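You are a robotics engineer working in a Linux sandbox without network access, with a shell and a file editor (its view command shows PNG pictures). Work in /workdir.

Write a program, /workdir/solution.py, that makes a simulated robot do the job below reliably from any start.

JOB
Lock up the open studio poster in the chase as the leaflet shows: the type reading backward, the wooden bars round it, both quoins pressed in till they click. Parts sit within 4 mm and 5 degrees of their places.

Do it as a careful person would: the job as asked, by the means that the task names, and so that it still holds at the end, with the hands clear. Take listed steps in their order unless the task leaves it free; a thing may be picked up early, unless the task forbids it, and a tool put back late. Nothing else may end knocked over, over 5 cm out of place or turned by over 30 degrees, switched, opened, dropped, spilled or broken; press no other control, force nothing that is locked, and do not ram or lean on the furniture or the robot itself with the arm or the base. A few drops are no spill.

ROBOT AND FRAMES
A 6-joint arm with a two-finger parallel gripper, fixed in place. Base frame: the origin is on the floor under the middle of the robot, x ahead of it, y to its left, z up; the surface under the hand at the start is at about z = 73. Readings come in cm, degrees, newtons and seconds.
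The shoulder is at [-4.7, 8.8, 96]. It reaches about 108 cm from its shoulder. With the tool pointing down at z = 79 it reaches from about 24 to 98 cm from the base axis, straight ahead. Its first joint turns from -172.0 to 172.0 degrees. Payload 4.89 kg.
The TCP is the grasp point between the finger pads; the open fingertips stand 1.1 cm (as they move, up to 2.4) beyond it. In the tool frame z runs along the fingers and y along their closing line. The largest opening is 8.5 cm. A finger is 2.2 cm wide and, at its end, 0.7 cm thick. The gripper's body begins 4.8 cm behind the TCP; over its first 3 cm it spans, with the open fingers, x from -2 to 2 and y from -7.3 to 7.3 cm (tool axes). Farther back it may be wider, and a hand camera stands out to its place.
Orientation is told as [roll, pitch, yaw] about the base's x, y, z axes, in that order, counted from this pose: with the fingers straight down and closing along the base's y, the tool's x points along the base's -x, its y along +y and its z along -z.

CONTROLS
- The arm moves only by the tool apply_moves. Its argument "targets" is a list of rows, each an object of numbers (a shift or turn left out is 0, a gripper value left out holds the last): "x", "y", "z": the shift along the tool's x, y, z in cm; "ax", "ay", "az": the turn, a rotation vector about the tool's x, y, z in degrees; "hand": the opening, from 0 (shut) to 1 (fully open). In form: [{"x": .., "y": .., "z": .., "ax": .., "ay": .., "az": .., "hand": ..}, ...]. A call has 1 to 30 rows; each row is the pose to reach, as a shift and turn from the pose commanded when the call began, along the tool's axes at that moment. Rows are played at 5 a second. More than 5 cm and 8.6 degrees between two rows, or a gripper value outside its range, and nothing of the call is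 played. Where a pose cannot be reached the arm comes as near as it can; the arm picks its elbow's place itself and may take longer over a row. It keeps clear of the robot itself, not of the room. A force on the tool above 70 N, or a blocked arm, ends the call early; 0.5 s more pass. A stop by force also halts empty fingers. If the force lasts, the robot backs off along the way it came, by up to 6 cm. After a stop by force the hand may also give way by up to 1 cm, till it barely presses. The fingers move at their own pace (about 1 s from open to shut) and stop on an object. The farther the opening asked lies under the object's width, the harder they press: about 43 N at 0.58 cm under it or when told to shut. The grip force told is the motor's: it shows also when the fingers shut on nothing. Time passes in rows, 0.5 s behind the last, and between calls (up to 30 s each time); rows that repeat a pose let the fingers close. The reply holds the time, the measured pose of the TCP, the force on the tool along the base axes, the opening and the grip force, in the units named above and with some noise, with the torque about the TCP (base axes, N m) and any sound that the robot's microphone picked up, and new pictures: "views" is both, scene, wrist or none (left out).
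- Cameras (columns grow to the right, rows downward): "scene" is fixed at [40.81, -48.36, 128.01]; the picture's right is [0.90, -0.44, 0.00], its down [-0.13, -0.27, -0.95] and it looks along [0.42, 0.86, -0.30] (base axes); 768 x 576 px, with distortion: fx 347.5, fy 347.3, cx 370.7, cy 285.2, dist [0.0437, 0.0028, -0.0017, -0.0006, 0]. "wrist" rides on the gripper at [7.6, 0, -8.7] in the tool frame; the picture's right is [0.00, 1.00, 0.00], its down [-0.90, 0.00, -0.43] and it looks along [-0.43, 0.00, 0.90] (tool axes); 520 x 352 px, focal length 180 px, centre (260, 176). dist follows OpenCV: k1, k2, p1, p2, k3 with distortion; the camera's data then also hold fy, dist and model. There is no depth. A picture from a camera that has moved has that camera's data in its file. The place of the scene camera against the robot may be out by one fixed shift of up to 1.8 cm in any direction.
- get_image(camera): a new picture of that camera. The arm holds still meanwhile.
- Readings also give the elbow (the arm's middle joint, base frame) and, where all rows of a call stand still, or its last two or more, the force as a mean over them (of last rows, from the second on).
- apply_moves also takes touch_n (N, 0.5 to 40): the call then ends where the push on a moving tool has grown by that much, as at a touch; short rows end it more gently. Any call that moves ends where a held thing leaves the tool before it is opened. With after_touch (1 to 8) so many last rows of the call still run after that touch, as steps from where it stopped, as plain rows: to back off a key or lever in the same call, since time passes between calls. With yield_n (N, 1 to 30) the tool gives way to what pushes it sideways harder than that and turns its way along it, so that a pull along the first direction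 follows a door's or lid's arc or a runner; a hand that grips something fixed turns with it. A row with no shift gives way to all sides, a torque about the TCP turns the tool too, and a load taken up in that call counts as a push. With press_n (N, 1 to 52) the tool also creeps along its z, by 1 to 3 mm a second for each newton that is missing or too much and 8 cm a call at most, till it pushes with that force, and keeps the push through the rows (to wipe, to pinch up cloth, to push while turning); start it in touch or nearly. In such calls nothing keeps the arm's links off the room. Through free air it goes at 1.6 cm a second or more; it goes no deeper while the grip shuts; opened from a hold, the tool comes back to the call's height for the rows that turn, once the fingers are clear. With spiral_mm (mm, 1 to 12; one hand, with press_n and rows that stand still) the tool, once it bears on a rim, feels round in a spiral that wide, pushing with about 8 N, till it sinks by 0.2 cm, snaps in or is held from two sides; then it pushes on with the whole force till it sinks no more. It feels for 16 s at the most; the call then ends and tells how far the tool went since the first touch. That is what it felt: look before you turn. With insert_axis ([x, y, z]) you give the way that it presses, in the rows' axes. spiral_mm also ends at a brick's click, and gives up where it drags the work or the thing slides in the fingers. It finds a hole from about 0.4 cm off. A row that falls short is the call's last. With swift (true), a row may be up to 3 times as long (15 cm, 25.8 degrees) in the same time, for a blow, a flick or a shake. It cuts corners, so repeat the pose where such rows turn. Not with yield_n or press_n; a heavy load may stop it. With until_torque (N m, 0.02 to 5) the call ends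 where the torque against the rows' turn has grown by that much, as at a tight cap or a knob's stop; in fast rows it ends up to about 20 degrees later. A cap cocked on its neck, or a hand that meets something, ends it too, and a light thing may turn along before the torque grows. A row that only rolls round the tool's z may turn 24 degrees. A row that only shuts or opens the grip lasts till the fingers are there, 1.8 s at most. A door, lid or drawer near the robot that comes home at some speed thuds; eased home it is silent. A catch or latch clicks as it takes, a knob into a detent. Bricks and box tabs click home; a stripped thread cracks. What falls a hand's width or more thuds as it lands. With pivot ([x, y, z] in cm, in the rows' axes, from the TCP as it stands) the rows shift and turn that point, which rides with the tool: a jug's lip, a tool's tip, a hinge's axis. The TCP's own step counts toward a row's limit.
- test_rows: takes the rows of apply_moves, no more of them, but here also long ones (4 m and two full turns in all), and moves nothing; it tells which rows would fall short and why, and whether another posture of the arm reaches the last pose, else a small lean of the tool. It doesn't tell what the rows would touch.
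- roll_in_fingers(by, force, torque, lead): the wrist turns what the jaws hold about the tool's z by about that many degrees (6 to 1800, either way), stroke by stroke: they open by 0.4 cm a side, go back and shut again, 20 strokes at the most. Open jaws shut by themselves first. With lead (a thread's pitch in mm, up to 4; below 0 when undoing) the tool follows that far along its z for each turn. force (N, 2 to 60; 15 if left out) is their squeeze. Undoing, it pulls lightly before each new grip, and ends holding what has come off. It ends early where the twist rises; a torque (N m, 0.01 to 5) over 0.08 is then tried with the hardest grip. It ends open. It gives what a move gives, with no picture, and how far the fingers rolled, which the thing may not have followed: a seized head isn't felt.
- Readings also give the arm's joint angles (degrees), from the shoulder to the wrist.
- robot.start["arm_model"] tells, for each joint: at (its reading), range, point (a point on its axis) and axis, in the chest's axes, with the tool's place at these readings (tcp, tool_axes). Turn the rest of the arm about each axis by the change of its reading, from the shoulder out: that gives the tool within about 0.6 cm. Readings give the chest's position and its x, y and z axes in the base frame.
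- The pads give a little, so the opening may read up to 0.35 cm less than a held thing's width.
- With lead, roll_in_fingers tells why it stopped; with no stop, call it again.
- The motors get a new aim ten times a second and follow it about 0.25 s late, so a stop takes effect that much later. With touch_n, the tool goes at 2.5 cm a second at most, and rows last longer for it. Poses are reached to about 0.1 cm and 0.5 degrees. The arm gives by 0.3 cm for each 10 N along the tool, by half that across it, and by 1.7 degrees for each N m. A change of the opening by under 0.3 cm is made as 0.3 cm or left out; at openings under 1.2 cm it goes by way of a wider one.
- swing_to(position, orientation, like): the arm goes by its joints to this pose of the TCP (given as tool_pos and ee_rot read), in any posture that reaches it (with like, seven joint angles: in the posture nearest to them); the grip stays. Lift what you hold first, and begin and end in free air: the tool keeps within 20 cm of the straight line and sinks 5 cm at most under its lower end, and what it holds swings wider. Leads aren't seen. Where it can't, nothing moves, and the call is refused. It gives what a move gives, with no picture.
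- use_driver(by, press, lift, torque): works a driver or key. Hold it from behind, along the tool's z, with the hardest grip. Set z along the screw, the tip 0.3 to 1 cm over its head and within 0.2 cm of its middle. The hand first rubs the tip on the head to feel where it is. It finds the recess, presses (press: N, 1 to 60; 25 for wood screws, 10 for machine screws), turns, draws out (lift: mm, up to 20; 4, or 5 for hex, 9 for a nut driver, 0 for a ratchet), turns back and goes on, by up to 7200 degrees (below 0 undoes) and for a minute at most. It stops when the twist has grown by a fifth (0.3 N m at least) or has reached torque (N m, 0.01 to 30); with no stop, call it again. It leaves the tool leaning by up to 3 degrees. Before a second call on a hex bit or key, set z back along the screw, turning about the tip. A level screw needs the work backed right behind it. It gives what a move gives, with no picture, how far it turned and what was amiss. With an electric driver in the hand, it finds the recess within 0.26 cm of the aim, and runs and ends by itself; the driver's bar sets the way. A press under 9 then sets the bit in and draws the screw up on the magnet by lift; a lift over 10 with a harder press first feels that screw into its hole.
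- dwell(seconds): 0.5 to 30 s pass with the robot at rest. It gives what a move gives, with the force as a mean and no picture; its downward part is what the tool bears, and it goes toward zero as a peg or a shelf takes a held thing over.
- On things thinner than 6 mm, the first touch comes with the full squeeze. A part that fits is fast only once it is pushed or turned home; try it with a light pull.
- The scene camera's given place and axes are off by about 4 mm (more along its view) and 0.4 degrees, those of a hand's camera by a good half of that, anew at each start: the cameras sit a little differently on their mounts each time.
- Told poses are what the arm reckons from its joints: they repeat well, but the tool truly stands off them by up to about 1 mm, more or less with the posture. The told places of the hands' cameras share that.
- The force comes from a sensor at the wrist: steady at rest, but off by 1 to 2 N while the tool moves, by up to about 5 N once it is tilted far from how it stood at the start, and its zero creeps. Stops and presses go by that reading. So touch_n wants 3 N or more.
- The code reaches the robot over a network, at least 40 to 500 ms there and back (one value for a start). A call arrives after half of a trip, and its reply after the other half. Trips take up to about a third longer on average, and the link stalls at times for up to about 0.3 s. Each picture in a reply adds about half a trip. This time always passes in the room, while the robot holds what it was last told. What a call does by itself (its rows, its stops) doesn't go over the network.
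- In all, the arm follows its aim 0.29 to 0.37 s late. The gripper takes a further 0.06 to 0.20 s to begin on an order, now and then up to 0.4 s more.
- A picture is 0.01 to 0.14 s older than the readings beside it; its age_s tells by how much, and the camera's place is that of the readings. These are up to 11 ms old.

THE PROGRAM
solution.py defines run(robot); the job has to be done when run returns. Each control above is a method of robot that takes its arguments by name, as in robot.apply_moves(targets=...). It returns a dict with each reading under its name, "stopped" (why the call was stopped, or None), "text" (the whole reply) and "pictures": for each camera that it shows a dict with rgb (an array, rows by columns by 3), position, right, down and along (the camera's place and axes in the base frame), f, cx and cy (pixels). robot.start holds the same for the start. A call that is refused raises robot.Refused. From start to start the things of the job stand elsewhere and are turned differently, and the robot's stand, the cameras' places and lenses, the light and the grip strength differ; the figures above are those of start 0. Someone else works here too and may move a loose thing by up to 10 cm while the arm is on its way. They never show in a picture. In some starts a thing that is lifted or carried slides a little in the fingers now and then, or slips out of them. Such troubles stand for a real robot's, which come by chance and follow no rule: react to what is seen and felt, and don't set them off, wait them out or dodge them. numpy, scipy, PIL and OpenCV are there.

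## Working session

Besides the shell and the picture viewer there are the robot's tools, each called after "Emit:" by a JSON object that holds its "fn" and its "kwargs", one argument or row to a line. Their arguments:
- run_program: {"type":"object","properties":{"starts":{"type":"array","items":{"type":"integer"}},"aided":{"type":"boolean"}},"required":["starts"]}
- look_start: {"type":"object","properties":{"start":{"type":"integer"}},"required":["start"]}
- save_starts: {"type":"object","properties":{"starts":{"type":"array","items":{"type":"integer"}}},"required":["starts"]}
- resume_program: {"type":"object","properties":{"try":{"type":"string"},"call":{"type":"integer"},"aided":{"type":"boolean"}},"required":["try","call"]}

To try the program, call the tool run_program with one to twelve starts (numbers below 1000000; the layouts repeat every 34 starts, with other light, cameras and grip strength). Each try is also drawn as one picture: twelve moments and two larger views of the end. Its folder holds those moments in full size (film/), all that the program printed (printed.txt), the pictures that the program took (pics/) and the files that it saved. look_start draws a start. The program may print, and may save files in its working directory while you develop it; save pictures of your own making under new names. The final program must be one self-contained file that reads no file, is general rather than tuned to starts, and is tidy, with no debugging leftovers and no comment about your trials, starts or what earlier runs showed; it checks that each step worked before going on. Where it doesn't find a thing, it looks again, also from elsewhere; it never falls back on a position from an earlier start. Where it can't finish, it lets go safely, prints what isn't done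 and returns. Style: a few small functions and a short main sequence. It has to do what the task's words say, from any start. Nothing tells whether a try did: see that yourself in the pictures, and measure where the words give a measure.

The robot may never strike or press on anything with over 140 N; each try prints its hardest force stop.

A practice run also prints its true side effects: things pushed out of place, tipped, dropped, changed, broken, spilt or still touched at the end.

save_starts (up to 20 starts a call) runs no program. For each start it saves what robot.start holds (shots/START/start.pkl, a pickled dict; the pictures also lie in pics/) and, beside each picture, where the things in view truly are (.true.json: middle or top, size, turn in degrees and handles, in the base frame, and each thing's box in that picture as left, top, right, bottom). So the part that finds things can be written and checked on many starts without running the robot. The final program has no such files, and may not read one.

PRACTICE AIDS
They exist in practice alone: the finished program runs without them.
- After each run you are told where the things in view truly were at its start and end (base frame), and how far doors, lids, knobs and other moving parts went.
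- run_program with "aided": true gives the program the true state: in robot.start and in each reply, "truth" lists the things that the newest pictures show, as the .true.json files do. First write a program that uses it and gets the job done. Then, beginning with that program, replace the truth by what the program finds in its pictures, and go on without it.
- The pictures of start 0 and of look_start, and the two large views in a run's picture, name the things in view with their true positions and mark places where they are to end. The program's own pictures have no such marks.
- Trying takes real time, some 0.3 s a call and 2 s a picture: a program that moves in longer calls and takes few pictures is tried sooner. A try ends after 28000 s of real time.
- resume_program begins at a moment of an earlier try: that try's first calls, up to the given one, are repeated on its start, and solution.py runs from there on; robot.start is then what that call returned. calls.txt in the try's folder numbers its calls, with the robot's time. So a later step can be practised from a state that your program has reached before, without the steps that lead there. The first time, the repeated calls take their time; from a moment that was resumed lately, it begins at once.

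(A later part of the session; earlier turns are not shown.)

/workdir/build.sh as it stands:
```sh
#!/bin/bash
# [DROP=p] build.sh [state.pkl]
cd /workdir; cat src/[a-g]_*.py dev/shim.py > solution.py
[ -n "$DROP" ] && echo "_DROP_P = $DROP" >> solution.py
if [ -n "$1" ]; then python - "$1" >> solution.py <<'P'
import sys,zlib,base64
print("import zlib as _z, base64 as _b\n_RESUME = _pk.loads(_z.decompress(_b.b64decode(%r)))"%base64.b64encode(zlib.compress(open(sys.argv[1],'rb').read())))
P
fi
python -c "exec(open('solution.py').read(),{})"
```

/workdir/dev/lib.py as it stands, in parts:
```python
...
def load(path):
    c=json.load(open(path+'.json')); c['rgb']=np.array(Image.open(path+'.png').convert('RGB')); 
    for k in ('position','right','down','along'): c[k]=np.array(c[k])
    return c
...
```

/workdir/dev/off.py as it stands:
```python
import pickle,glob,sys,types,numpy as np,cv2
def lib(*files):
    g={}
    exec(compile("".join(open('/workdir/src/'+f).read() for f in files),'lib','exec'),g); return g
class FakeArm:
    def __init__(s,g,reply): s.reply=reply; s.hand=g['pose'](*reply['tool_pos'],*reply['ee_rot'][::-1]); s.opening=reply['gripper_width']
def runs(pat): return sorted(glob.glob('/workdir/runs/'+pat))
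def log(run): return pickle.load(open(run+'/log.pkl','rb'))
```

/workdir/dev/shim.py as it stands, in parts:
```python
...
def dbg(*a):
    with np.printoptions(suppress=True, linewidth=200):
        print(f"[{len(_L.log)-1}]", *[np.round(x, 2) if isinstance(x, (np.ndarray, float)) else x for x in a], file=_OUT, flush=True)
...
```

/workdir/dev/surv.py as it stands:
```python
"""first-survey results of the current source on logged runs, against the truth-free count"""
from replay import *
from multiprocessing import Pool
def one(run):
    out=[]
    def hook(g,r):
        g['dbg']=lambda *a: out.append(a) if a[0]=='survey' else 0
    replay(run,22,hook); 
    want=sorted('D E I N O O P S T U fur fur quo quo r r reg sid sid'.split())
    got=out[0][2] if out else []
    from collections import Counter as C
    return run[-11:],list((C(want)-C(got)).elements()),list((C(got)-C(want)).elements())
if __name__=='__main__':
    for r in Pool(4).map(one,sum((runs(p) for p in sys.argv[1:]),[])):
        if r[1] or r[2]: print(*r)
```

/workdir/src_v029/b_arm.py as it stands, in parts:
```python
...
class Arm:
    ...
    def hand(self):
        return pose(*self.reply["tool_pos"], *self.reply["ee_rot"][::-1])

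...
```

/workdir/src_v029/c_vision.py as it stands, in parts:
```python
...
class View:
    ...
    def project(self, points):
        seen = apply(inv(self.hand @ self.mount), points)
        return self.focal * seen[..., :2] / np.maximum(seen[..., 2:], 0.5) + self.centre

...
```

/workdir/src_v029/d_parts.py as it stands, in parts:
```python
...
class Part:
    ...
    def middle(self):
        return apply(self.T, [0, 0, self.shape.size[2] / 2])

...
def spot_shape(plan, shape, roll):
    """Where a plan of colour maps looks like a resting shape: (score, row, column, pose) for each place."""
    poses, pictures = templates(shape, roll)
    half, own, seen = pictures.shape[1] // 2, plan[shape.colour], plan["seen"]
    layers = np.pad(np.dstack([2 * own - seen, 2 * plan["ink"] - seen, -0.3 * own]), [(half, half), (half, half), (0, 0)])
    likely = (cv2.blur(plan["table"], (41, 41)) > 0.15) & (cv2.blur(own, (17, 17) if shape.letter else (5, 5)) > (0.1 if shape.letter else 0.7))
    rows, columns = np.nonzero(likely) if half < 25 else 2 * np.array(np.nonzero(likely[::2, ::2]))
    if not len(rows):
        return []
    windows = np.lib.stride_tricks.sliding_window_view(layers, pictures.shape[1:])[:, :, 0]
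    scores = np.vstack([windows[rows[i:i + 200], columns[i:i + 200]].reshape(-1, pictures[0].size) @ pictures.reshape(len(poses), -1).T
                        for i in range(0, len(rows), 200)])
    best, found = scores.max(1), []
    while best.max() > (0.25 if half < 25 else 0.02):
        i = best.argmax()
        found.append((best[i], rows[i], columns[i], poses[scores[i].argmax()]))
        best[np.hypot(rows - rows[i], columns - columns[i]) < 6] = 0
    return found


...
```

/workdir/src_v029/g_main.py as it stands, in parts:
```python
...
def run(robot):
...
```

Emit:
{"fn": "run_program", "kwargs": {
  "starts": [80,81,82,83,84,85,86,87,102,103,104,105]
}}

```text
start 80: the program ran to its end; ended at 821 s after 357 calls; force stops 0; side effects: none; picture: runs/029_start80/film.png
truly, at the start (base frame, cm): long furniture bar middle [70.8, 22.8, 73.8], turned 48.0 degrees; star type block middle [39.6, 43.3, 74.2], turned 44.0 degrees; letter o type block middle [45.2, 52.1, 74.2], turned 173.0 degrees; letter p type block middle [51.1, 78.5, 74.2], turned 89.0 degrees; letter e type block middle [32.7, 72.7, 74.2], turned 47.0 degrees; letter n type block middle [70.1, 53.7, 74.2], turned -57.0 degrees; star type block middle [47.9, 66.3, 74.2], turned 150.0 degrees; thin reglet middle [90.0, 37.2, 73.8], turned 41.0 degrees; letter s type block middle [43.8, 29.0, 74.2], turned 8.0 degrees; letter t type block middle [25.3, 50.4, 74.2], turned -40.0 degrees; letter u type block middle [23.9, 58.8, 74.2], turned 131.0 degrees; letter d type block middle [50.8, 59.3, 74.2], turned 120.0 degrees; letter i type block middle [33.6, 52.8, 74.2], turned -29.0 degrees; letter o type block middle [24.4, 75.5, 74.2], turned -102.0 degrees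; long furniture bar middle [87.7, 20.2, 73.8], turned 52.0 degrees; side stick middle [81.1, -0.4, 73.8], turned -86.0 degrees
truly, at the end (base frame, cm): long furniture bar middle [56.4, 34.6, 74.4], turned -45.0 degrees; star type block middle [56.9, 47.7, 74.8], turned -45.0 degrees; letter o type block middle [67.0, 37.7, 74.8], turned 135.0 degrees; letter p type block middle [64.3, 40.3, 74.8], turned -45.0 degrees; letter e type block middle [62.2, 42.4, 74.8], turned -45.0 degrees; letter n type block middle [59.6, 45.1, 74.8], turned -45.0 degrees; star type block middle [69.6, 35.1, 74.8], turned 135.0 degrees; thin reglet middle [61.0, 39.2, 74.4], turned -45.0 degrees; letter s type block middle [65.0, 30.9, 74.8], turned -45.0 degrees; letter t type block middle [62.5, 33.4, 74.8], turned -45.0 degrees; letter u type block middle [59.9, 36.0, 74.8], turned -45.0 degrees; letter d type block middle [57.1, 38.8, 74.8], turned -45.0 degrees; letter i type block middle [55.1, 40.8, 74.8], turned -45.0 degrees; letter o type block middle [53.0, 42.9, 74.8], turned 135.0 degrees; long furniture bar middle [65.7, 43.9, 74.4], turned -45.0 degrees; side stick middle [52.5, 46.6, 74.4], turned 45.0 degrees
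The forme is locked up.
cpu 24

start 81: the program ran to its end; ended at 904 s after 400 calls; force stops 0; side effects: none; picture: runs/029_start81/film.png
truly, at the start (base frame, cm): long furniture bar middle [59.7, 54.4, 73.8], turned 123.0 degrees; star type block middle [13.1, 69.3, 74.2], turned 110.0 degrees; letter o type block middle [20.2, 54.7, 74.2], turned -32.0 degrees; letter p type block middle [17.1, 89.9, 74.2], turned 73.0 degrees; letter e type block middle [34.8, 81.2, 74.2], turned 102.0 degrees; letter n type block middle [37.5, 66.0, 74.2], turned -54.0 degrees; star type block middle [5.4, 75.6, 74.2], turned 27.0 degrees; thin reglet middle [55.2, 30.7, 73.8], turned 48.0 degrees; letter s type block middle [43.5, 71.5, 74.2], turned -15.0 degrees; letter t type block middle [27.4, 60.2, 74.2], turned -143.0 degrees; letter u type block middle [27.1, 41.8, 74.2], turned 104.0 degrees; letter d type block middle [27.2, 90.5, 74.2], turned 70.0 degrees; letter i type block middle [10.4, 58.7, 74.2], turned 20.0 degrees; letter o type block middle [14.6, 81.1, 74.2], turned -99.0 degrees; long furniture bar middle [61.8, 31.3, 73.8], turned 45.0 degrees; side stick middle [87.7, 21.7, 73.8], turned 85.0 degrees
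truly, at the end (base frame, cm): long furniture bar middle [42.2, 41.7, 74.4], turned -45.0 degrees; star type block middle [42.8, 54.8, 74.8], turned -45.0 degrees; letter o type block middle [52.8, 44.8, 74.8], turned 135.0 degrees; letter p type block middle [50.2, 47.4, 74.8], turned -45.0 degrees; letter e type block middle [48.1, 49.5, 74.8], turned -45.0 degrees; letter n type block middle [45.5, 52.1, 74.8], turned 135.0 degrees; star type block middle [55.4, 42.2, 74.8], turned -45.0 degrees; thin reglet middle [46.9, 46.3, 74.4], turned -45.0 degrees; letter s type block middle [50.9, 38.0, 74.8], turned -45.0 degrees; letter t type block middle [48.4, 40.4, 74.8], turned -45.0 degrees; letter u type block middle [45.8, 43.1, 74.8], turned -45.0 degrees; letter d type block middle [43.0, 45.8, 74.8], turned -45.0 degrees; letter i type block middle [41.0, 47.9, 74.8], turned -45.0 degrees; letter o type block middle [38.8, 50.0, 74.8], turned 135.0 degrees; long furniture bar middle [51.5, 51.0, 74.4], turned -45.0 degrees; side stick middle [54.2, 37.6, 74.4], turned 45.0 degrees
The forme is locked up.
cpu 30

start 82: the program ran to its end; ended at 910 s after 399 calls; force stops 0; side effects: none; picture: runs/029_start82/film.png
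truly, at the start (base frame, cm): long furniture bar middle [52.3, 46.9, 73.8], turned 38.0 degrees; star type block middle [16.4, 83.8, 74.2], turned 111.0 degrees; letter o type block middle [-3.3, 77.3, 74.2], turned 48.0 degrees; letter p type block middle [-2.5, 87.5, 74.2], turned 65.0 degrees; letter e type block middle [27.5, 76.8, 74.2], turned 169.0 degrees; letter n type block middle [34.1, 81.2, 74.2], turned -103.0 degrees; star type block middle [-13.0, 82.0, 74.2], turned 90.0 degrees; thin reglet middle [57.0, 44.5, 73.8], turned 48.0 degrees; letter s type block middle [11.0, 73.0, 74.2], turned -114.0 degrees; letter t type block middle [-0.4, 68.8, 74.2], turned -170.0 degrees; letter u type block middle [51.7, 65.2, 74.2], turned 67.0 degrees; letter d type block middle [23.7, 88.9, 74.2], turned -12.0 degrees; letter i type block middle [16.1, 52.9, 74.2], turned -130.0 degrees; letter o type block middle [3.8, 90.5, 74.2], turned 42.0 degrees; long furniture bar middle [67.9, 44.1, 73.8], turned -125.0 degrees; side stick middle [62.2, 19.2, 73.8], turned 88.0 degrees
truly, at the end (base frame, cm): long furniture bar middle [40.9, 61.6, 74.4], turned -45.0 degrees; star type block middle [32.2, 65.4, 74.8], turned -45.0 degrees; letter o type block middle [42.2, 55.4, 74.8], turned -45.0 degrees; letter p type block middle [39.6, 58.0, 74.8], turned -45.0 degrees; letter e type block middle [37.5, 60.1, 74.8], turned -45.0 degrees; letter n type block middle [34.8, 62.7, 74.8], turned 135.0 degrees; star type block middle [44.8, 52.8, 74.8], turned -45.0 degrees; thin reglet middle [36.3, 56.9, 74.4], turned -45.0 degrees; letter s type block middle [40.2, 48.6, 74.8], turned 135.0 degrees; letter t type block middle [37.7, 51.1, 74.8], turned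 -45.0 degrees; letter u type block middle [35.1, 53.7, 74.8], turned -45.0 degrees; letter d type block middle [32.4, 56.5, 74.8], turned -45.0 degrees; letter i type block middle [30.3, 58.5, 74.8], turned 135.0 degrees; letter o type block middle [28.2, 60.6, 74.8], turned -45.0 degrees; long furniture bar middle [31.6, 52.3, 74.4], turned 135.0 degrees; side stick middle [43.6, 48.3, 74.4], turned 45.0 degrees
The forme is locked up.
cpu 32

start 83: the program ran to its end; ended at 1034 s after 389 calls; force stops 0; side effects: none; picture: runs/029_start83/film.png
truly, at the start (base frame, cm): long furniture bar middle [49.8, 32.4, 73.8], turned 149.0 degrees; star type block middle [45.0, 57.7, 74.2], turned 35.0 degrees; letter o type block middle [58.1, 68.9, 74.2], turned 104.0 degrees; letter p type block middle [38.6, 86.8, 74.2], turned -148.0 degrees; letter e type block middle [69.3, 60.6, 74.2], turned 145.0 degrees; letter n type block middle [40.0, 53.0, 74.2], turned -34.0 degrees; star type block middle [33.5, 46.6, 74.2], turned -118.0 degrees; thin reglet middle [80.3, 34.2, 73.8], turned 39.0 degrees; letter s type block middle [77.5, 52.9, 74.2], turned 159.0 degrees; letter t type block middle [23.5, 80.0, 74.2], turned -3.0 degrees; letter u type block middle [35.1, 95.6, 74.2], turned -13.0 degrees; letter d type block middle [21.0, 61.2, 74.2], turned 154.0 degrees; letter i type block middle [49.3, 75.1, 74.2], turned -55.0 degrees; letter o type block middle [29.7, 67.7, 74.2], turned -10.0 degrees; long furniture bar middle [80.5, 23.5, 73.8], turned 35.0 degrees; side stick middle [87.3, 23.0, 73.8], turned 45.0 degrees
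truly, at the end (base frame, cm): long furniture bar middle [56.4, 41.7, 74.4], turned 135.0 degrees; star type block middle [56.9, 54.8, 74.8], turned -45.0 degrees; letter o type block middle [53.0, 50.0, 74.8], turned -45.0 degrees; letter p type block middle [64.4, 47.4, 74.8], turned -45.0 degrees; letter e type block middle [62.2, 49.5, 74.8], turned -45.0 degrees; letter n type block middle [59.6, 52.1, 74.8], turned -45.0 degrees; star type block middle [69.5, 42.2, 74.8], turned 135.0 degrees; thin reglet middle [61.0, 46.3, 74.4], turned -45.0 degrees; letter s type block middle [65.0, 38.0, 74.8], turned 135.0 degrees; letter t type block middle [62.5, 40.5, 74.8], turned -45.0 degrees; letter u type block middle [59.9, 43.1, 74.8], turned -45.0 degrees; letter d type block middle [57.1, 45.8, 74.8], turned -45.0 degrees; letter i type block middle [55.1, 47.9, 74.8], turned 135.0 degrees; letter o type block middle [67.0, 44.8, 74.8], turned -45.0 degrees; long furniture bar middle [65.7, 51.0, 74.4], turned -45.0 degrees; side stick middle [52.4, 53.6, 74.4], turned 45.0 degrees
The forme is locked up.
cpu 30

start 84: the program ran to its end; ended at 841 s after 368 calls; force stops 0; side effects: none; picture: runs/029_start84/film.png
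truly, at the start (base frame, cm): long furniture bar middle [72.9, 41.3, 73.8], turned -30.0 degrees; star type block middle [21.9, 47.6, 74.2], turned -26.0 degrees; letter o type block middle [8.1, 68.5, 74.2], turned 31.0 degrees; letter p type block middle [32.7, 92.7, 74.2], turned 4.0 degrees; letter e type block middle [32.3, 34.5, 74.2], turned 138.0 degrees; letter n type block middle [58.2, 56.5, 74.2], turned 95.0 degrees; star type block middle [36.8, 51.3, 74.2], turned -44.0 degrees; thin reglet middle [65.7, 26.1, 73.8], turned 50.0 degrees; letter s type block middle [38.0, 83.6, 74.2], turned 154.0 degrees; letter t type block middle [12.3, 55.8, 74.2], turned -146.0 degrees; letter u type block middle [38.1, 30.1, 74.2], turned 51.0 degrees; letter d type block middle [28.0, 41.0, 74.2], turned -131.0 degrees; letter i type block middle [44.7, 25.2, 74.2], turned -177.0 degrees; letter o type block middle [27.4, 62.3, 74.2], turned -22.0 degrees; long furniture bar middle [69.9, 13.6, 73.8], turned 46.0 degrees; side stick middle [84.2, 13.9, 73.8], turned 65.0 degrees
truly, at the end (base frame, cm): long furniture bar middle [49.3, 34.6, 74.4], turned -45.0 degrees; star type block middle [62.5, 35.1, 74.8], turned -45.0 degrees; letter o type block middle [45.9, 42.9, 74.8], turned -45.0 degrees; letter p type block middle [57.3, 40.3, 74.8], turned -45.0 degrees; letter e type block middle [55.2, 42.4, 74.8], turned -45.0 degrees; letter n type block middle [52.5, 45.0, 74.8], turned -45.0 degrees; star type block middle [49.9, 47.7, 74.8], turned 135.0 degrees; thin reglet middle [53.9, 39.3, 74.4], turned -45.0 degrees; letter s type block middle [57.9, 30.9, 74.8], turned 135.0 degrees; letter t type block middle [55.4, 33.4, 74.8], turned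 -45.0 degrees; letter u type block middle [52.8, 36.0, 74.8], turned -45.0 degrees; letter d type block middle [50.1, 38.8, 74.8], turned -45.0 degrees; letter i type block middle [48.0, 40.8, 74.8], turned 135.0 degrees; letter o type block middle [59.9, 37.7, 74.8], turned -45.0 degrees; long furniture bar middle [58.6, 43.9, 74.4], turned -45.0 degrees; side stick middle [45.4, 46.5, 74.4], turned 45.0 degrees
The forme is locked up.
cpu 28

start 85: the program ran to its end; ended at 868 s after 373 calls; force stops 0; side effects: none; picture: runs/029_start85/film.png
truly, at the start (base frame, cm): long furniture bar middle [81.0, 41.4, 73.8], turned -126.0 degrees; star type block middle [35.2, 71.4, 74.2], turned 40.0 degrees; letter o type block middle [40.9, 43.0, 74.2], turned -173.0 degrees; letter p type block middle [19.4, 81.3, 74.2], turned 91.0 degrees; letter e type block middle [35.1, 50.1, 74.2], turned 59.0 degrees; letter n type block middle [59.1, 73.0, 74.2], turned -60.0 degrees; star type block middle [29.5, 80.8, 74.2], turned -116.0 degrees; thin reglet middle [69.6, 11.9, 73.8], turned 124.0 degrees; letter s type block middle [48.0, 73.0, 74.2], turned 130.0 degrees; letter t type block middle [20.3, 61.2, 74.2], turned -78.0 degrees; letter u type block middle [37.8, 63.8, 74.2], turned 124.0 degrees; letter d type block middle [14.6, 66.7, 74.2], turned 141.0 degrees; letter i type block middle [27.7, 67.9, 74.2], turned -65.0 degrees; letter o type block middle [29.1, 94.1, 74.2], turned -32.0 degrees; long furniture bar middle [78.8, 30.8, 73.8], turned 49.0 degrees; side stick middle [88.9, 31.1, 73.8], turned -140.0 degrees
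truly, at the end (base frame, cm): long furniture bar middle [52.8, 45.2, 74.4], turned 135.0 degrees; star type block middle [53.4, 58.4, 74.8], turned -45.0 degrees; letter o type block middle [63.4, 48.3, 74.8], turned 135.0 degrees; letter p type block middle [60.8, 50.9, 74.8], turned -45.0 degrees; letter e type block middle [58.7, 53.1, 74.8], turned -45.0 degrees; letter n type block middle [56.1, 55.7, 74.8], turned 135.0 degrees; star type block middle [66.0, 45.8, 74.8], turned 135.0 degrees; thin reglet middle [57.5, 49.9, 74.4], turned 135.0 degrees; letter s type block middle [61.4, 41.5, 74.8], turned -45.0 degrees; letter t type block middle [59.0, 44.0, 74.8], turned -45.0 degrees; letter u type block middle [56.3, 46.6, 74.8], turned -45.0 degrees; letter d type block middle [53.6, 49.4, 74.8], turned -45.0 degrees; letter i type block middle [51.5, 51.4, 74.8], turned 135.0 degrees; letter o type block middle [49.4, 53.6, 74.8], turned 135.0 degrees; long furniture bar middle [62.1, 54.6, 74.4], turned -45.0 degrees; side stick middle [48.9, 57.2, 74.4], turned -135.0 degrees
The forme is locked up.
cpu 27

start 86: the program ran to its end; ended at 851 s after 378 calls; force stops 0; side effects: none; picture: runs/029_start86/film.png
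truly, at the start (base frame, cm): long furniture bar middle [47.3, -70.9, 73.8], turned -125.0 degrees; star type block middle [88.2, -35.0, 74.2], turned 164.0 degrees; letter o type block middle [63.3, -11.2, 74.2], turned 16.0 degrees; letter p type block middle [59.9, -39.0, 74.2], turned -128.0 degrees; letter e type block middle [34.7, -34.1, 74.2], turned 110.0 degrees; letter n type block middle [57.4, -58.6, 74.2], turned 152.0 degrees; star type block middle [53.8, -17.7, 74.2], turned 94.0 degrees; thin reglet middle [29.2, -67.1, 73.8], turned -39.0 degrees; letter s type block middle [67.9, -34.3, 74.2], turned 166.0 degrees; letter t type block middle [71.0, -22.3, 74.2], turned 64.0 degrees; letter u type block middle [77.0, -7.4, 74.2], turned -40.0 degrees; letter d type block middle [52.0, -29.8, 74.2], turned -139.0 degrees; letter i type block middle [89.8, -27.4, 74.2], turned 54.0 degrees; letter o type block middle [40.2, -28.7, 74.2], turned 108.0 degrees; long furniture bar middle [29.6, -78.0, 73.8], turned -49.0 degrees; side stick middle [15.5, -78.0, 73.8], turned 146.0 degrees
truly, at the end (base frame, cm): long furniture bar middle [38.1, -45.7, 74.4], turned -135.0 degrees; star type block middle [38.7, -58.9, 74.8], turned 45.0 degrees; letter o type block middle [46.5, -42.4, 74.8], turned -135.0 degrees; letter p type block middle [43.8, -53.7, 74.8], turned -135.0 degrees; letter e type block middle [46.0, -51.6, 74.8], turned -135.0 degrees; letter n type block middle [48.6, -49.0, 74.8], turned 45.0 degrees; star type block middle [51.3, -46.3, 74.8], turned 45.0 degrees; thin reglet middle [42.8, -50.4, 74.4], turned -135.0 degrees; letter s type block middle [34.4, -54.4, 74.8], turned 45.0 degrees; letter t type block middle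 [36.9, -51.9, 74.8], turned -135.0 degrees; letter u type block middle [39.5, -49.3, 74.8], turned -135.0 degrees; letter d type block middle [42.3, -46.5, 74.8], turned -135.0 degrees; letter i type block middle [44.3, -44.5, 74.8], turned -135.0 degrees; letter o type block middle [41.2, -56.4, 74.8], turned 45.0 degrees; long furniture bar middle [47.5, -55.1, 74.4], turned -135.0 degrees; side stick middle [50.1, -41.8, 74.4], turned 135.0 degrees
The forme is locked up.
cpu 33

start 87: the program ran to its end; ended at 836 s after 369 calls; force stops 0; side effects: none; picture: runs/029_start87/film.png
truly, at the start (base frame, cm): long furniture bar middle [75.1, 50.2, 73.8], turned -52.0 degrees; star type block middle [46.7, 74.4, 74.2], turned -77.0 degrees; letter o type block middle [36.9, 64.5, 74.2], turned 47.0 degrees; letter p type block middle [20.5, 76.6, 74.2], turned 67.0 degrees; letter e type block middle [46.3, 28.8, 74.2], turned 124.0 degrees; letter n type block middle [10.5, 65.3, 74.2], turned -112.0 degrees; star type block middle [33.1, 79.6, 74.2], turned -31.0 degrees; thin reglet middle [67.1, 30.4, 73.8], turned 34.0 degrees; letter s type block middle [33.5, 57.5, 74.2], turned -20.0 degrees; letter t type block middle [40.2, 35.1, 74.2], turned -148.0 degrees; letter u type block middle [43.9, 66.6, 74.2], turned 27.0 degrees; letter d type block middle [38.3, 85.9, 74.2], turned -85.0 degrees; letter i type block middle [33.4, 42.0, 74.2], turned 80.0 degrees; letter o type block middle [20.2, 63.1, 74.2], turned 94.0 degrees; long furniture bar middle [72.7, 23.3, 73.8], turned 45.0 degrees; side stick middle [79.8, 21.4, 73.8], turned 43.0 degrees
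truly, at the end (base frame, cm): long furniture bar middle [49.3, 41.7, 74.4], turned -45.0 degrees; star type block middle [49.8, 54.8, 74.8], turned 135.0 degrees; letter o type block middle [59.9, 44.8, 74.8], turned -45.0 degrees; letter p type block middle [57.3, 47.4, 74.8], turned -45.0 degrees; letter e type block middle [55.1, 49.5, 74.8], turned -45.0 degrees; letter n type block middle [52.5, 52.1, 74.8], turned 135.0 degrees; star type block middle [62.4, 42.2, 74.8], turned 135.0 degrees; thin reglet middle [53.9, 46.3, 74.4], turned -45.0 degrees; letter s type block middle [57.9, 38.0, 74.8], turned -45.0 degrees; letter t type block middle [55.4, 40.5, 74.8], turned -45.0 degrees; letter u type block middle [52.8, 43.1, 74.8], turned -45.0 degrees; letter d type block middle [50.1, 45.8, 74.8], turned -45.0 degrees; letter i type block middle [48.0, 47.9, 74.8], turned -45.0 degrees; letter o type block middle [45.9, 50.0, 74.8], turned -45.0 degrees; long furniture bar middle [58.6, 51.0, 74.4], turned -45.0 degrees; side stick middle [45.4, 53.7, 74.4], turned 45.0 degrees
The forme is locked up.
cpu 27

start 102: the program ran to its end; ended at 761 s after 350 calls; force stops 0; side effects: none; picture: runs/029_start102/film.png
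truly, at the start (base frame, cm): long furniture bar middle [64.2, 7.0, 73.8], turned 127.0 degrees; star type block middle [34.6, 39.1, 74.2], turned -41.0 degrees; letter o type block middle [36.3, 59.8, 74.2], turned -94.0 degrees; letter p type block middle [60.4, 52.7, 74.2], turned 162.0 degrees; letter e type block middle [46.6, 22.1, 74.2], turned -69.0 degrees; letter n type block middle [32.4, 84.6, 74.2], turned 41.0 degrees; star type block middle [38.7, 74.8, 74.2], turned -29.0 degrees; thin reglet middle [75.4, 23.3, 73.8], turned -143.0 degrees; letter s type block middle [49.1, 57.5, 74.2], turned 32.0 degrees; letter t type block middle [33.4, 51.3, 74.2], turned 110.0 degrees; letter u type block middle [20.5, 59.9, 74.2], turned -88.0 degrees; letter d type block middle [32.5, 69.9, 74.2], turned 32.0 degrees; letter i type block middle [51.1, 16.7, 74.2], turned 84.0 degrees; letter o type block middle [50.2, 66.9, 74.2], turned -154.0 degrees; long furniture bar middle [82.8, 20.8, 73.8], turned 47.0 degrees; side stick middle [87.8, 18.1, 73.8], turned 40.0 degrees
truly, at the end (base frame, cm): long furniture bar middle [62.1, 40.4, 74.4], turned 135.0 degrees; star type block middle [53.4, 44.2, 74.8], turned -45.0 degrees; letter o type block middle [49.4, 39.4, 74.8], turned 135.0 degrees; letter p type block middle [60.8, 36.8, 74.8], turned -45.0 degrees; letter e type block middle [58.7, 38.9, 74.8], turned -45.0 degrees; letter n type block middle [56.1, 41.5, 74.8], turned -45.0 degrees; star type block middle [66.0, 31.6, 74.8], turned -45.0 degrees; thin reglet middle [57.5, 35.7, 74.4], turned 135.0 degrees; letter s type block middle [61.5, 27.4, 74.8], turned -45.0 degrees; letter t type block middle [59.0, 29.9, 74.8], turned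 -45.0 degrees; letter u type block middle [56.4, 32.5, 74.8], turned -45.0 degrees; letter d type block middle [53.6, 35.2, 74.8], turned -45.0 degrees; letter i type block middle [51.5, 37.3, 74.8], turned -45.0 degrees; letter o type block middle [63.4, 34.2, 74.8], turned 135.0 degrees; long furniture bar middle [52.8, 31.1, 74.4], turned -45.0 degrees; side stick middle [48.9, 43.0, 74.4], turned 45.0 degrees
The forme is locked up.
cpu 25

start 103: the program ran to its end; ended at 941 s after 419 calls; force stops 0; side effects: none; picture: runs/029_start103/film.png
truly, at the start (base frame, cm): long furniture bar middle [64.5, 43.7, 73.8], turned 53.0 degrees; star type block middle [30.3, 84.5, 74.2], turned 120.0 degrees; letter o type block middle [34.6, 79.3, 74.2], turned 153.0 degrees; letter p type block middle [17.0, 72.6, 74.2], turned -62.0 degrees; letter e type block middle [31.0, 45.0, 74.2], turned 101.0 degrees; letter n type block middle [56.6, 66.2, 74.2], turned 136.0 degrees; star type block middle [29.7, 72.9, 74.2], turned 57.0 degrees; thin reglet middle [65.6, 37.6, 73.8], turned 45.0 degrees; letter s type block middle [18.9, 62.8, 74.2], turned 109.0 degrees; letter t type block middle [3.2, 73.1, 74.2], turned 61.0 degrees; letter u type block middle [32.5, 97.7, 74.2], turned -60.0 degrees; letter d type block middle [22.2, 82.3, 74.2], turned 133.0 degrees; letter i type block middle [37.4, 68.6, 74.2], turned 136.0 degrees; letter o type block middle [40.5, 94.2, 74.2], turned -36.0 degrees; long furniture bar middle [70.1, 35.1, 73.8], turned 54.0 degrees; side stick middle [84.1, 31.2, 73.8], turned 108.0 degrees
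truly, at the end (base frame, cm): long furniture bar middle [42.2, 48.7, 74.4], turned -45.0 degrees; star type block middle [55.4, 49.3, 74.8], turned -45.0 degrees; letter o type block middle [52.8, 51.9, 74.8], turned 135.0 degrees; letter p type block middle [50.2, 54.5, 74.8], turned -45.0 degrees; letter e type block middle [48.1, 56.6, 74.8], turned -45.0 degrees; letter n type block middle [45.5, 59.2, 74.8], turned 135.0 degrees; star type block middle [42.8, 61.9, 74.8], turned -45.0 degrees; thin reglet middle [46.9, 53.4, 74.4], turned -45.0 degrees; letter s type block middle [50.8, 45.1, 74.8], turned -45.0 degrees; letter t type block middle [48.4, 47.5, 74.8], turned -45.0 degrees; letter u type block middle [45.7, 50.2, 74.8], turned -45.0 degrees; letter d type block middle [43.0, 52.9, 74.8], turned -45.0 degrees; letter i type block middle [40.9, 55.0, 74.8], turned -45.0 degrees; letter o type block middle [38.8, 57.1, 74.8], turned 135.0 degrees; long furniture bar middle [51.5, 58.1, 74.4], turned -45.0 degrees; side stick middle [38.3, 60.7, 74.4], turned -135.0 degrees
The forme is locked up.
cpu 31

start 104: the program ran to its end; ended at 861 s after 373 calls; force stops 0; side effects: none; picture: runs/029_start104/film.png
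truly, at the start (base frame, cm): long furniture bar middle [54.3, 57.9, 73.8], turned -40.0 degrees; star type block middle [24.6, 89.4, 74.2], turned -32.0 degrees; letter o type block middle [23.4, 58.6, 74.2], turned 70.0 degrees; letter p type block middle [16.1, 64.4, 74.2], turned -70.0 degrees; letter e type block middle [3.8, 79.6, 74.2], turned 133.0 degrees; letter n type block middle [23.8, 76.7, 74.2], turned -28.0 degrees; star type block middle [17.9, 72.3, 74.2], turned -115.0 degrees; thin reglet middle [53.2, 33.2, 73.8], turned -146.0 degrees; letter s type block middle [31.5, 66.8, 74.2], turned 16.0 degrees; letter t type block middle [28.2, 40.5, 74.2], turned -66.0 degrees; letter u type block middle [16.3, 52.0, 74.2], turned 159.0 degrees; letter d type block middle [5.5, 66.2, 74.2], turned -115.0 degrees; letter i type block middle [40.7, 29.8, 74.2], turned -15.0 degrees; letter o type block middle [45.2, 78.7, 74.2], turned 15.0 degrees; long furniture bar middle [64.1, 28.5, 73.8], turned 43.0 degrees; side stick middle [81.9, 24.9, 73.8], turned 129.0 degrees
truly, at the end (base frame, cm): long furniture bar middle [38.7, 45.2, 74.4], turned -45.0 degrees; star type block middle [51.8, 45.8, 74.8], turned 135.0 degrees; letter o type block middle [49.3, 48.3, 74.8], turned -45.0 degrees; letter p type block middle [46.7, 50.9, 74.8], turned -45.0 degrees; letter e type block middle [44.6, 53.0, 74.8], turned -45.0 degrees; letter n type block middle [41.9, 55.7, 74.8], turned 135.0 degrees; star type block middle [39.2, 58.3, 74.8], turned 135.0 degrees; thin reglet middle [43.3, 49.9, 74.4], turned 135.0 degrees; letter s type block middle [47.3, 41.5, 74.8], turned -45.0 degrees; letter t type block middle [44.8, 44.0, 74.8], turned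 -45.0 degrees; letter u type block middle [42.2, 46.6, 74.8], turned -45.0 degrees; letter d type block middle [39.5, 49.4, 74.8], turned -45.0 degrees; letter i type block middle [37.4, 51.4, 74.8], turned -45.0 degrees; letter o type block middle [35.3, 53.5, 74.8], turned -45.0 degrees; long furniture bar middle [48.0, 54.5, 74.4], turned -45.0 degrees; side stick middle [34.7, 57.1, 74.4], turned -135.0 degrees
The forme is locked up.
cpu 27

start 105: the program ran to its end; ended at 868 s after 361 calls; force stops 0; side effects: none; picture: runs/029_start105/film.png
truly, at the start (base frame, cm): long furniture bar middle [59.8, 17.7, 73.8], turned 114.0 degrees; star type block middle [45.8, 71.7, 74.2], turned 42.0 degrees; letter o type block middle [25.2, 51.3, 74.2], turned 134.0 degrees; letter p type block middle [22.6, 85.0, 74.2], turned -32.0 degrees; letter e type block middle [41.2, 36.9, 74.2], turned 127.0 degrees; letter n type block middle [31.6, 58.2, 74.2], turned -129.0 degrees; star type block middle [40.3, 69.7, 74.2], turned -139.0 degrees; thin reglet middle [68.4, 39.8, 73.8], turned 26.0 degrees; letter s type block middle [59.4, 62.5, 74.2], turned 45.0 degrees; letter t type block middle [15.7, 74.7, 74.2], turned -121.0 degrees; letter u type block middle [22.1, 66.0, 74.2], turned -23.0 degrees; letter d type block middle [14.2, 62.4, 74.2], turned -1.0 degrees; letter i type block middle [34.2, 76.2, 74.2], turned -137.0 degrees; letter o type block middle [39.5, 85.7, 74.2], turned -5.0 degrees; long furniture bar middle [77.5, 34.9, 73.8], turned 41.0 degrees; side stick middle [78.3, 24.5, 73.8], turned 59.0 degrees
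truly, at the end (base frame, cm): long furniture bar middle [55.1, 54.6, 74.4], turned 135.0 degrees; star type block middle [46.3, 58.4, 74.8], turned -45.0 degrees; letter o type block middle [56.4, 48.3, 74.8], turned -45.0 degrees; letter p type block middle [53.7, 50.9, 74.8], turned -45.0 degrees; letter e type block middle [51.6, 53.1, 74.8], turned -45.0 degrees; letter n type block middle [49.0, 55.7, 74.8], turned 135.0 degrees; star type block middle [58.9, 45.8, 74.8], turned 135.0 degrees; thin reglet middle [50.4, 49.9, 74.4], turned -45.0 degrees; letter s type block middle [54.4, 41.5, 74.8], turned -45.0 degrees; letter t type block middle [51.9, 44.0, 74.8], turned -45.0 degrees; letter u type block middle [49.3, 46.6, 74.8], turned -45.0 degrees; letter d type block middle [46.5, 49.4, 74.8], turned -45.0 degrees; letter i type block middle [44.5, 51.4, 74.8], turned 135.0 degrees; letter o type block middle [42.3, 53.6, 74.8], turned 135.0 degrees; long furniture bar middle [45.7, 45.2, 74.4], turned -45.0 degrees; side stick middle [41.8, 57.2, 74.4], turned 45.0 degrees
The forme is locked up.
cpu 26
```

```bash
cd /workdir; python dev/rep.py runs/029_* | cut -c1-170; grep -h "press \[" runs/029*/dbg.txt | awk '{print $NF, $(NF-1)}' | tr '\n' ' '
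```

```text
== runs/029_start102 351 calls The forme is locked up. | cpu 25
== runs/029_start103 420 calls The forme is locked up. | cpu 31
[151] NOTE realign 1 
[184] slip letter D 
[228] slip letter T 
[396] slip quoin fit 
== runs/029_start104 374 calls The forme is locked up. | cpu 27
[38] TROUBLE the fingers missed the star 
[359] lay 0.03 True [-0.09 -0.02 0.87 -0.07 -0.3 -0. <quoin fit>
== runs/029_start105 362 calls The forme is locked up. | cpu 26
== runs/029_start80 358 calls The forme is locked up. | cpu 24
== runs/029_start81 401 calls The forme is locked up. | cpu 30
[116] slip reglet fit 
[126] TROUBLE the fingers missed the reglet 
[171] NOTE realign 1 
[237] NOTE realign 1 
== runs/029_start82 400 calls The forme is locked up. | cpu 32
[331] TROUBLE the quoin has shifted in the fingers 
[337] NOTE realign 18 
  reach 321
== runs/029_start83 390 calls The forme is locked up. | cpu 30
[49] TROUBLE the fingers missed the letter N 
[158] survey 11 [D I O S T U fur quo quo sid sid] 
[186] hold 0.38 [-0.21 -0.06 0.72] 0.5 [ 0.03 -0.46 0.43] 5.0 <letter D>
== runs/029_start84 369 calls The forme is locked up. | cpu 28
[22] survey 18 [D E N O O P S T U fur fur quo quo r r reg sid sid] 
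[71] TROUBLE the fingers missed the letter P 
[160] survey 10 [D I S T U fur quo quo sid sid] 
[357] lay 0.03 True [ 0.12 -0.04 1.41 -0.07 0.2 0.2 <quoin fit>
== runs/029_start85 374 calls The forme is locked up. | cpu 27
== runs/029_start86 379 calls The forme is locked up. | cpu 33
[22] survey 18 [D E N O O P S T U fur fur quo quo r r reg sid sid] 
[148] survey 9 [D S T U fur quo quo sid sid] 
[151] examine letter I [] None 
[159] survey 10 [D I S T U fur quo quo sid sid] 
[341] slip quoin right 
== runs/029_start87 370 calls The forme is locked up. | cpu 27
[331] slip quoin right 
snap 15.9] snap 28.2] snap 23.4] snap 23.1] snap 23.7] snap 22.7] snap 21.9] snap 22.7] snap 16.2] snap 14.3] snap 16.1] snap 16.8] snap 27.6] snap 16.1] snap 27.5] snap 21.7] snap 15.1] snap 15.0] snap 22.0] snap 21.8] snap 27.6] snap 23.4] snap 15.3] snap 27.0] 
```

```bash
cd /workdir/dev; cat miss.py; grep -n "STEP 6" -A14 ../runs/029_start86/dbg.txt | cut -c1-150
```

```text
from replay import *
from PIL import Image
run,upto,x,y=sys.argv[1],int(sys.argv[2]),float(sys.argv[3]),float(sys.argv[4]); crops=[]
def hook(g,r):
    B=g['Bench']; pic=B.picture
    def p(b,*a):
        v=pic(b,*a)
        if b.white is not None and b.leaflet:
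            u,w=v.project(np.array([x,y,75.])).round().astype(int)
            if 20<u<500 and 20<w<300:
                res=[]
                for sc,part in g['guess_parts'](v,b.table):
                    if np.hypot(*(part.middle[:2]-[x,y]))<3 and len(res)<5: res.append((part.shape.name[-3:],round(float(sc),2),round(g['fit_lying']([v],part),2)))
                print(r.i,u,w,round(np.linalg.norm(v.eye-[x,y,75])),res)
                im=np.pad(v.rgb.astype(np.uint8),((40,40),(40,40),(0,0)))[w:w+80,u:u+80]; crops.append(cv2.resize(im,None,fx=3,fy=3,interpolation=cv2.INTER_CUBIC))
        return v
    B.picture=p
replay(runs(run)[0],upto,hook); Image.fromarray(np.hstack(crops[:6])).save('/tmp/m.png')
37:[129] STEP 6 set_lower_line
38-[130] grab letter O fit [-42.26 -12.43   2.68 151.37  -0.     0.  ] 
39-[135] hold 0.73 [0.02 0.01 0.18] 0.71 [0.01 0.02 0.12] 5.0
40-[137] lay 0.39 False [-0.03  0.04  0.43  0.02  0.   -0.1 ] [-0.1, -0.1, 0.5]
41-[148] survey 9 ['D', 'S', 'T', 'U', 'fur', 'quo', 'quo', 'sid', 'sid']
42-[151] fits [(0.49, -0.04, [25.3, -44.4, 74.0, -120.9, 32.7, 22.6]), (0.4, 0.01, [25.2, -43.7, 74.0, 80.5, -35.7, -34.5]), (0.45, -0.05, [25.5, -44.
43-[151] examine letter I [] None
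44-[159] survey 10 ['D', 'I', 'S', 'T', 'U', 'fur', 'quo', 'quo', 'sid', 'sid']
45-[160] grab letter I fit [ -49.7    17.78    2.68 -170.72   -0.      0.  ] 
46-[165] hold 0.92 [0.06 0.01 0.07] 0.92 [0.02 0.08 0.06] 5.0
47-[167] lay 0.54 False [-0.   -0.06  0.53 -0.03  0.1   0.2 ] [0.1, -0.5, -0.2]
48-[171] grab letter D fit [-21.18  -7.19   2.68 175.74  -0.     0.  ] 
49-[176] hold 0.72 [-0.03 -0.01  0.01] 0.77 [-0.01 -0.06  0.01] 5.0
50-[178] lay 0.54 False [-0.03 -0.01  0.57 -0.06 -0.2   0.1 ] [0.1, -0.5, -0.4]
51-[182] grab letter U fit [-54.71  -5.43   2.68  95.77  -0.     0.  ] 
```

```bash
cd /workdir/dev; python miss.py 029_start86 160 89.8 -27.4; cp /tmp/m.png /tmp/m1.png; python miss.py 029_start84 161 44.7 25.2; python -c "
from PIL import Image
a,b=Image.open('/tmp/m1.png'),Image.open('/tmp/m.png'); c=Image.new('RGB',(max(a.width,b.width),a.height*2)); c.paste(a,(0,0)); c.paste(b,(0,a.height)); c.save('/tmp/m.png')"
```

```text
16 305 288 44 []
17 336 213 34 []
18 362 84 28 []
89 337 165 20 []
130 111 298 40 []
142 231 290 44 []
143 286 231 34 []
144 350 127 30 [('r U', 0.3, np.float64(0.29)), ('r E', 0.25, np.float64(0.29))]
145 487 256 57 []
149 474 219 62 []
153 380 260 44 []
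154 379 174 34 []
155 354 33 27 [('r I', 0.45, np.float64(0.98)), ('r I', 0.28, np.float64(0.77))]
160 262 172 18 [('r I', 0.35, np.float64(0.93))]
15 234 96 27 []
28 21 210 29 []
33 47 198 30 []
39 94 275 31 []
44 111 258 32 []
50 80 251 29 []
55 99 236 30 []
56 269 271 29 [('tar', 0.26, np.float64(0.53)), ('let', 0.1, np.float64(0.25)), ('let', 0.05, np.float64(0.35))]
66 472 125 25 []
84 46 198 26 []
89 75 185 27 []
95 23 159 25 []
100 57 150 26 []
111 36 109 26 []
129 105 213 23 []
134 125 196 25 []
147 145 273 27 []
152 156 256 29 []
153 241 85 27 [('r I', 0.28, np.float64(0.98))]
160 474 148 42 [('r U', 0.25, np.float64(0.22))]
161 257 170 19 [('r I', 0.31, np.float64(0.96))]
```

View /tmp/m.png

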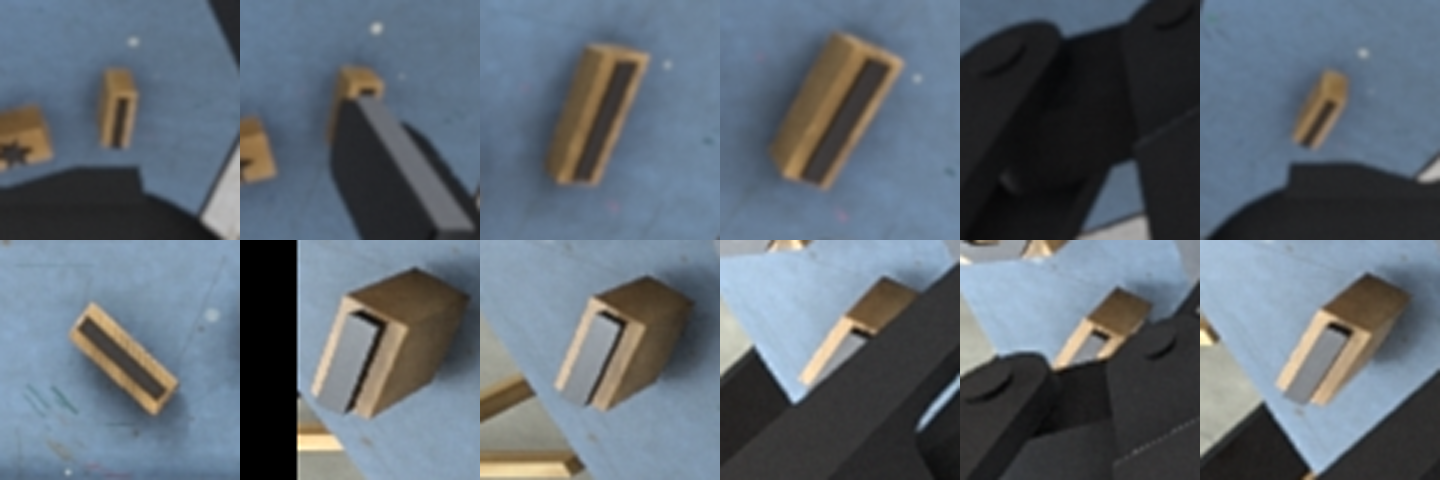

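```bash
cd /workdir; sed -i 's/while best.max() > (0.25 if half < 25 else 0.02):/while best.max() > (0.12 if half < 25 else 0.02):/' src/d_parts.py; cd dev; python miss.py 029_start86 22 89.8 -27.4;  python miss.py 029_start84 22 44.7 25.2; time python surv.py '029*' '027*' 2>&1 | tail
```

```text
16 305 288 44 []
17 336 213 34 []
18 362 84 28 [('r I', 0.25, np.float64(0.81)), ('r E', 0.16, np.float64(0.33)), ('r T', 0.16, np.float64(0.34)), ('r U', 0.12, np.float64(0.37))]
15 234 96 27 [('r I', 0.24, np.float64(0.98))]
029_start87 ['O'] ['D']
real	4m7.034s
user	8m7.293s
sys	0m1.246s
```

```bash
cd /workdir/dev; cat > marg.py <<'E'
"""margins of the reading at the hover picture before each fitting grab"""
from off import *
import re
from multiprocessing import Pool
def one(run):
    import os
    g=lib(*sorted(f for f in os.listdir('/workdir/src') if f.endswith('.py'))); L=log(run); st=pickle.load(open(run+'/state3.pkl','rb'))[1]; out=[]
    for m in re.finditer(r'\[(\d+)\] grab (.*?) fit ',open(run+'/dbg.txt').read()):
        i,name=int(m[1]),m[2]
        if 'wrist' not in L[i][2].get('pictures',{}): continue
        v=g['View'](FakeArm(g,L[i][2]),st['mount']); v.white=st['white']; v.maps=g['colour_maps'](v); res=[]
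        for sc,p in g['guess_parts'](v,st['table']):
            if np.hypot(*(p.middle[:2]-v.hand[:2,3]))<2.5 and len(res)<4: res.append((p.shape.name,float(sc),float(g['fit_lying']([v],p))))
        own=max([r for r in res if r[0]==name],key=lambda r:r[2]+r[1]/2,default=(name,0,0)); oth=max([r[2]+r[1]/2 for r in res if r[0]!=name],default=0)
        out.append((name,own[1],own[2]+own[1]/2,own[2]+own[1]/2-oth,run[-7:]+':'+str(i)))
    return out
if __name__=='__main__':
    R=sum(Pool(2).map(one,sum((runs(p) for p in sys.argv[1:]),[])),[])
    for n in sorted({r[0] for r in R}):
        a=[r for r in R if r[0]==n]; print(n.ljust(14),len(a),*['%s %.2f/%.2f (%s)'%(t,min(r[k] for r in a),np.median([r[k] for r in a]),min(a,key=lambda r:r[k])[4]) for t,k in (('tmpl',1),('tot',2),('lead',3))])
E
time python marg.py '029*' '027*'
```

```text
furniture bar  48 tmpl 0.65/0.69 (start70:23) tot 1.32/1.34 (start72:32) lead 1.32/1.34 (start72:32)
letter D       24 tmpl 0.52/0.55 (start81:194) tot 0.99/1.03 (start85:163) lead 0.18/0.23 (start87:163)
letter E       24 tmpl 0.36/0.46 (tart105:56) tot 0.90/0.99 (start73:56) lead 0.31/0.42 (start78:56)
letter I       24 tmpl 0.27/0.31 (tart105:152) tot 0.93/1.11 (start87:141) lead 0.61/1.09 (start73:152)
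letter N       25 tmpl 0.56/0.59 (start87:45) tot 1.09/1.12 (start73:45) lead 0.44/0.53 (start73:45)
letter O       50 tmpl 0.49/0.54 (start76:163) tot 0.99/1.08 (start87:130) lead 0.12/0.26 (start87:78)
letter P       24 tmpl 0.44/0.51 (start71:83) tot 1.00/1.10 (start73:67) lead 0.18/0.41 (start73:67)
letter S       24 tmpl 0.40/0.43 (start85:196) tot 0.98/1.08 (start87:196) lead 0.25/0.36 (start87:196)
letter T       24 tmpl 0.60/0.64 (start82:174) tot 1.09/1.18 (start87:185) lead 0.42/0.58 (start70:207)
letter U       23 tmpl 0.52/0.58 (start76:196) tot 1.01/1.10 (start73:174) lead 0.22/0.40 (start72:205)
quoin          49 tmpl 0.31/0.58 (start85:356) tot 0.71/1.20 (start85:356) lead 0.71/1.20 (start85:356)
reglet         25 tmpl 0.30/0.40 (start83:133) tot 1.15/1.20 (start83:133) lead 0.85/1.19 (start74:112)
side stick     51 tmpl 0.50/0.66 (start74:281) tot 1.11/1.32 (start73:270) lead 1.11/1.32 (start73:270)
star           54 tmpl 0.61/0.65 (start73:100) tot 1.25/1.30 (start77:122) lead 0.86/1.15 (start71:202)
real	3m13.313s
user	6m22.619s
sys	0m0.935s
```

```bash
cd /workdir/dev; python - <<'E'
from off import *
from PIL import Image
import os
g=lib(*sorted(f for f in os.listdir('/workdir/src') if f.endswith('.py')))
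run=runs('029_start80')[0]; L=log(run); st=pickle.load(open(run+'/state3.pkl','rb'))[1]
def view(i): return g['View'](FakeArm(g,L[i][2]),st['mount'])
pics=[i for i,l in enumerate(L) if 'wrist' in l[2].get('pictures',{})]
v=view(pics[-1]); a=g['sample'](v.rgb,v.project(g['plan_grid'](st['chase']@g['pose'](z=1.8),15,11.5,0.045)))[::-1]
T=np.array(st['leaflet'][0][1])
best=None
for i in pics:
    w=view(i); grid=g['plan_grid'](T@g['pose'](0,0,15,roll=90),22,16,0.0625); uv=w.project(grid); f=g['sample'](w.free,uv).mean()
    s=f**4/np.linalg.norm(w.eye-grid.mean((0,1)))
    if best is None or s>best[0]: best=(s,i,g['sample'](w.rgb,uv)[::-1])
print(best[1],a.shape,best[2].shape)
h=min(len(a),len(best[2])); Image.fromarray(np.hstack([a[:h],best[2][:h]]).astype(np.uint8)).save('/tmp/m.png')
E
ls ../pics | head -30
```

```text
14 (512, 668, 3) (513, 705, 3)
```

View /tmp/m.png

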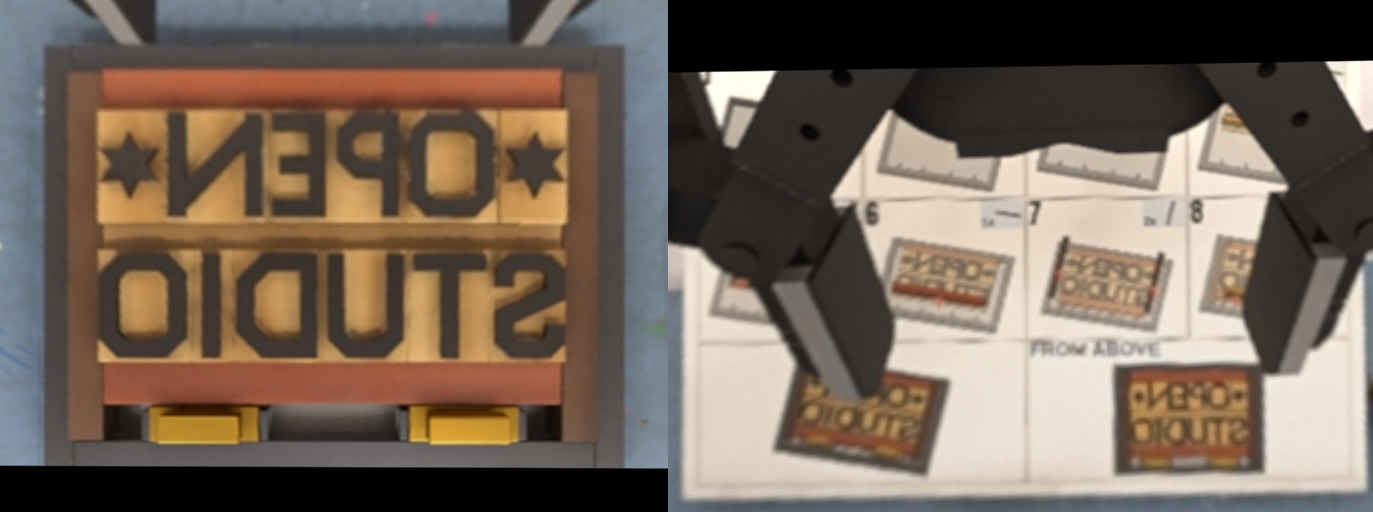

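```bash
cd /workdir; rm -rf src_v029; cp -r src src_v029; DROP=0.13 ./build.sh; tail -1 solution.py
```

```text
_DROP_P = 0.13
```

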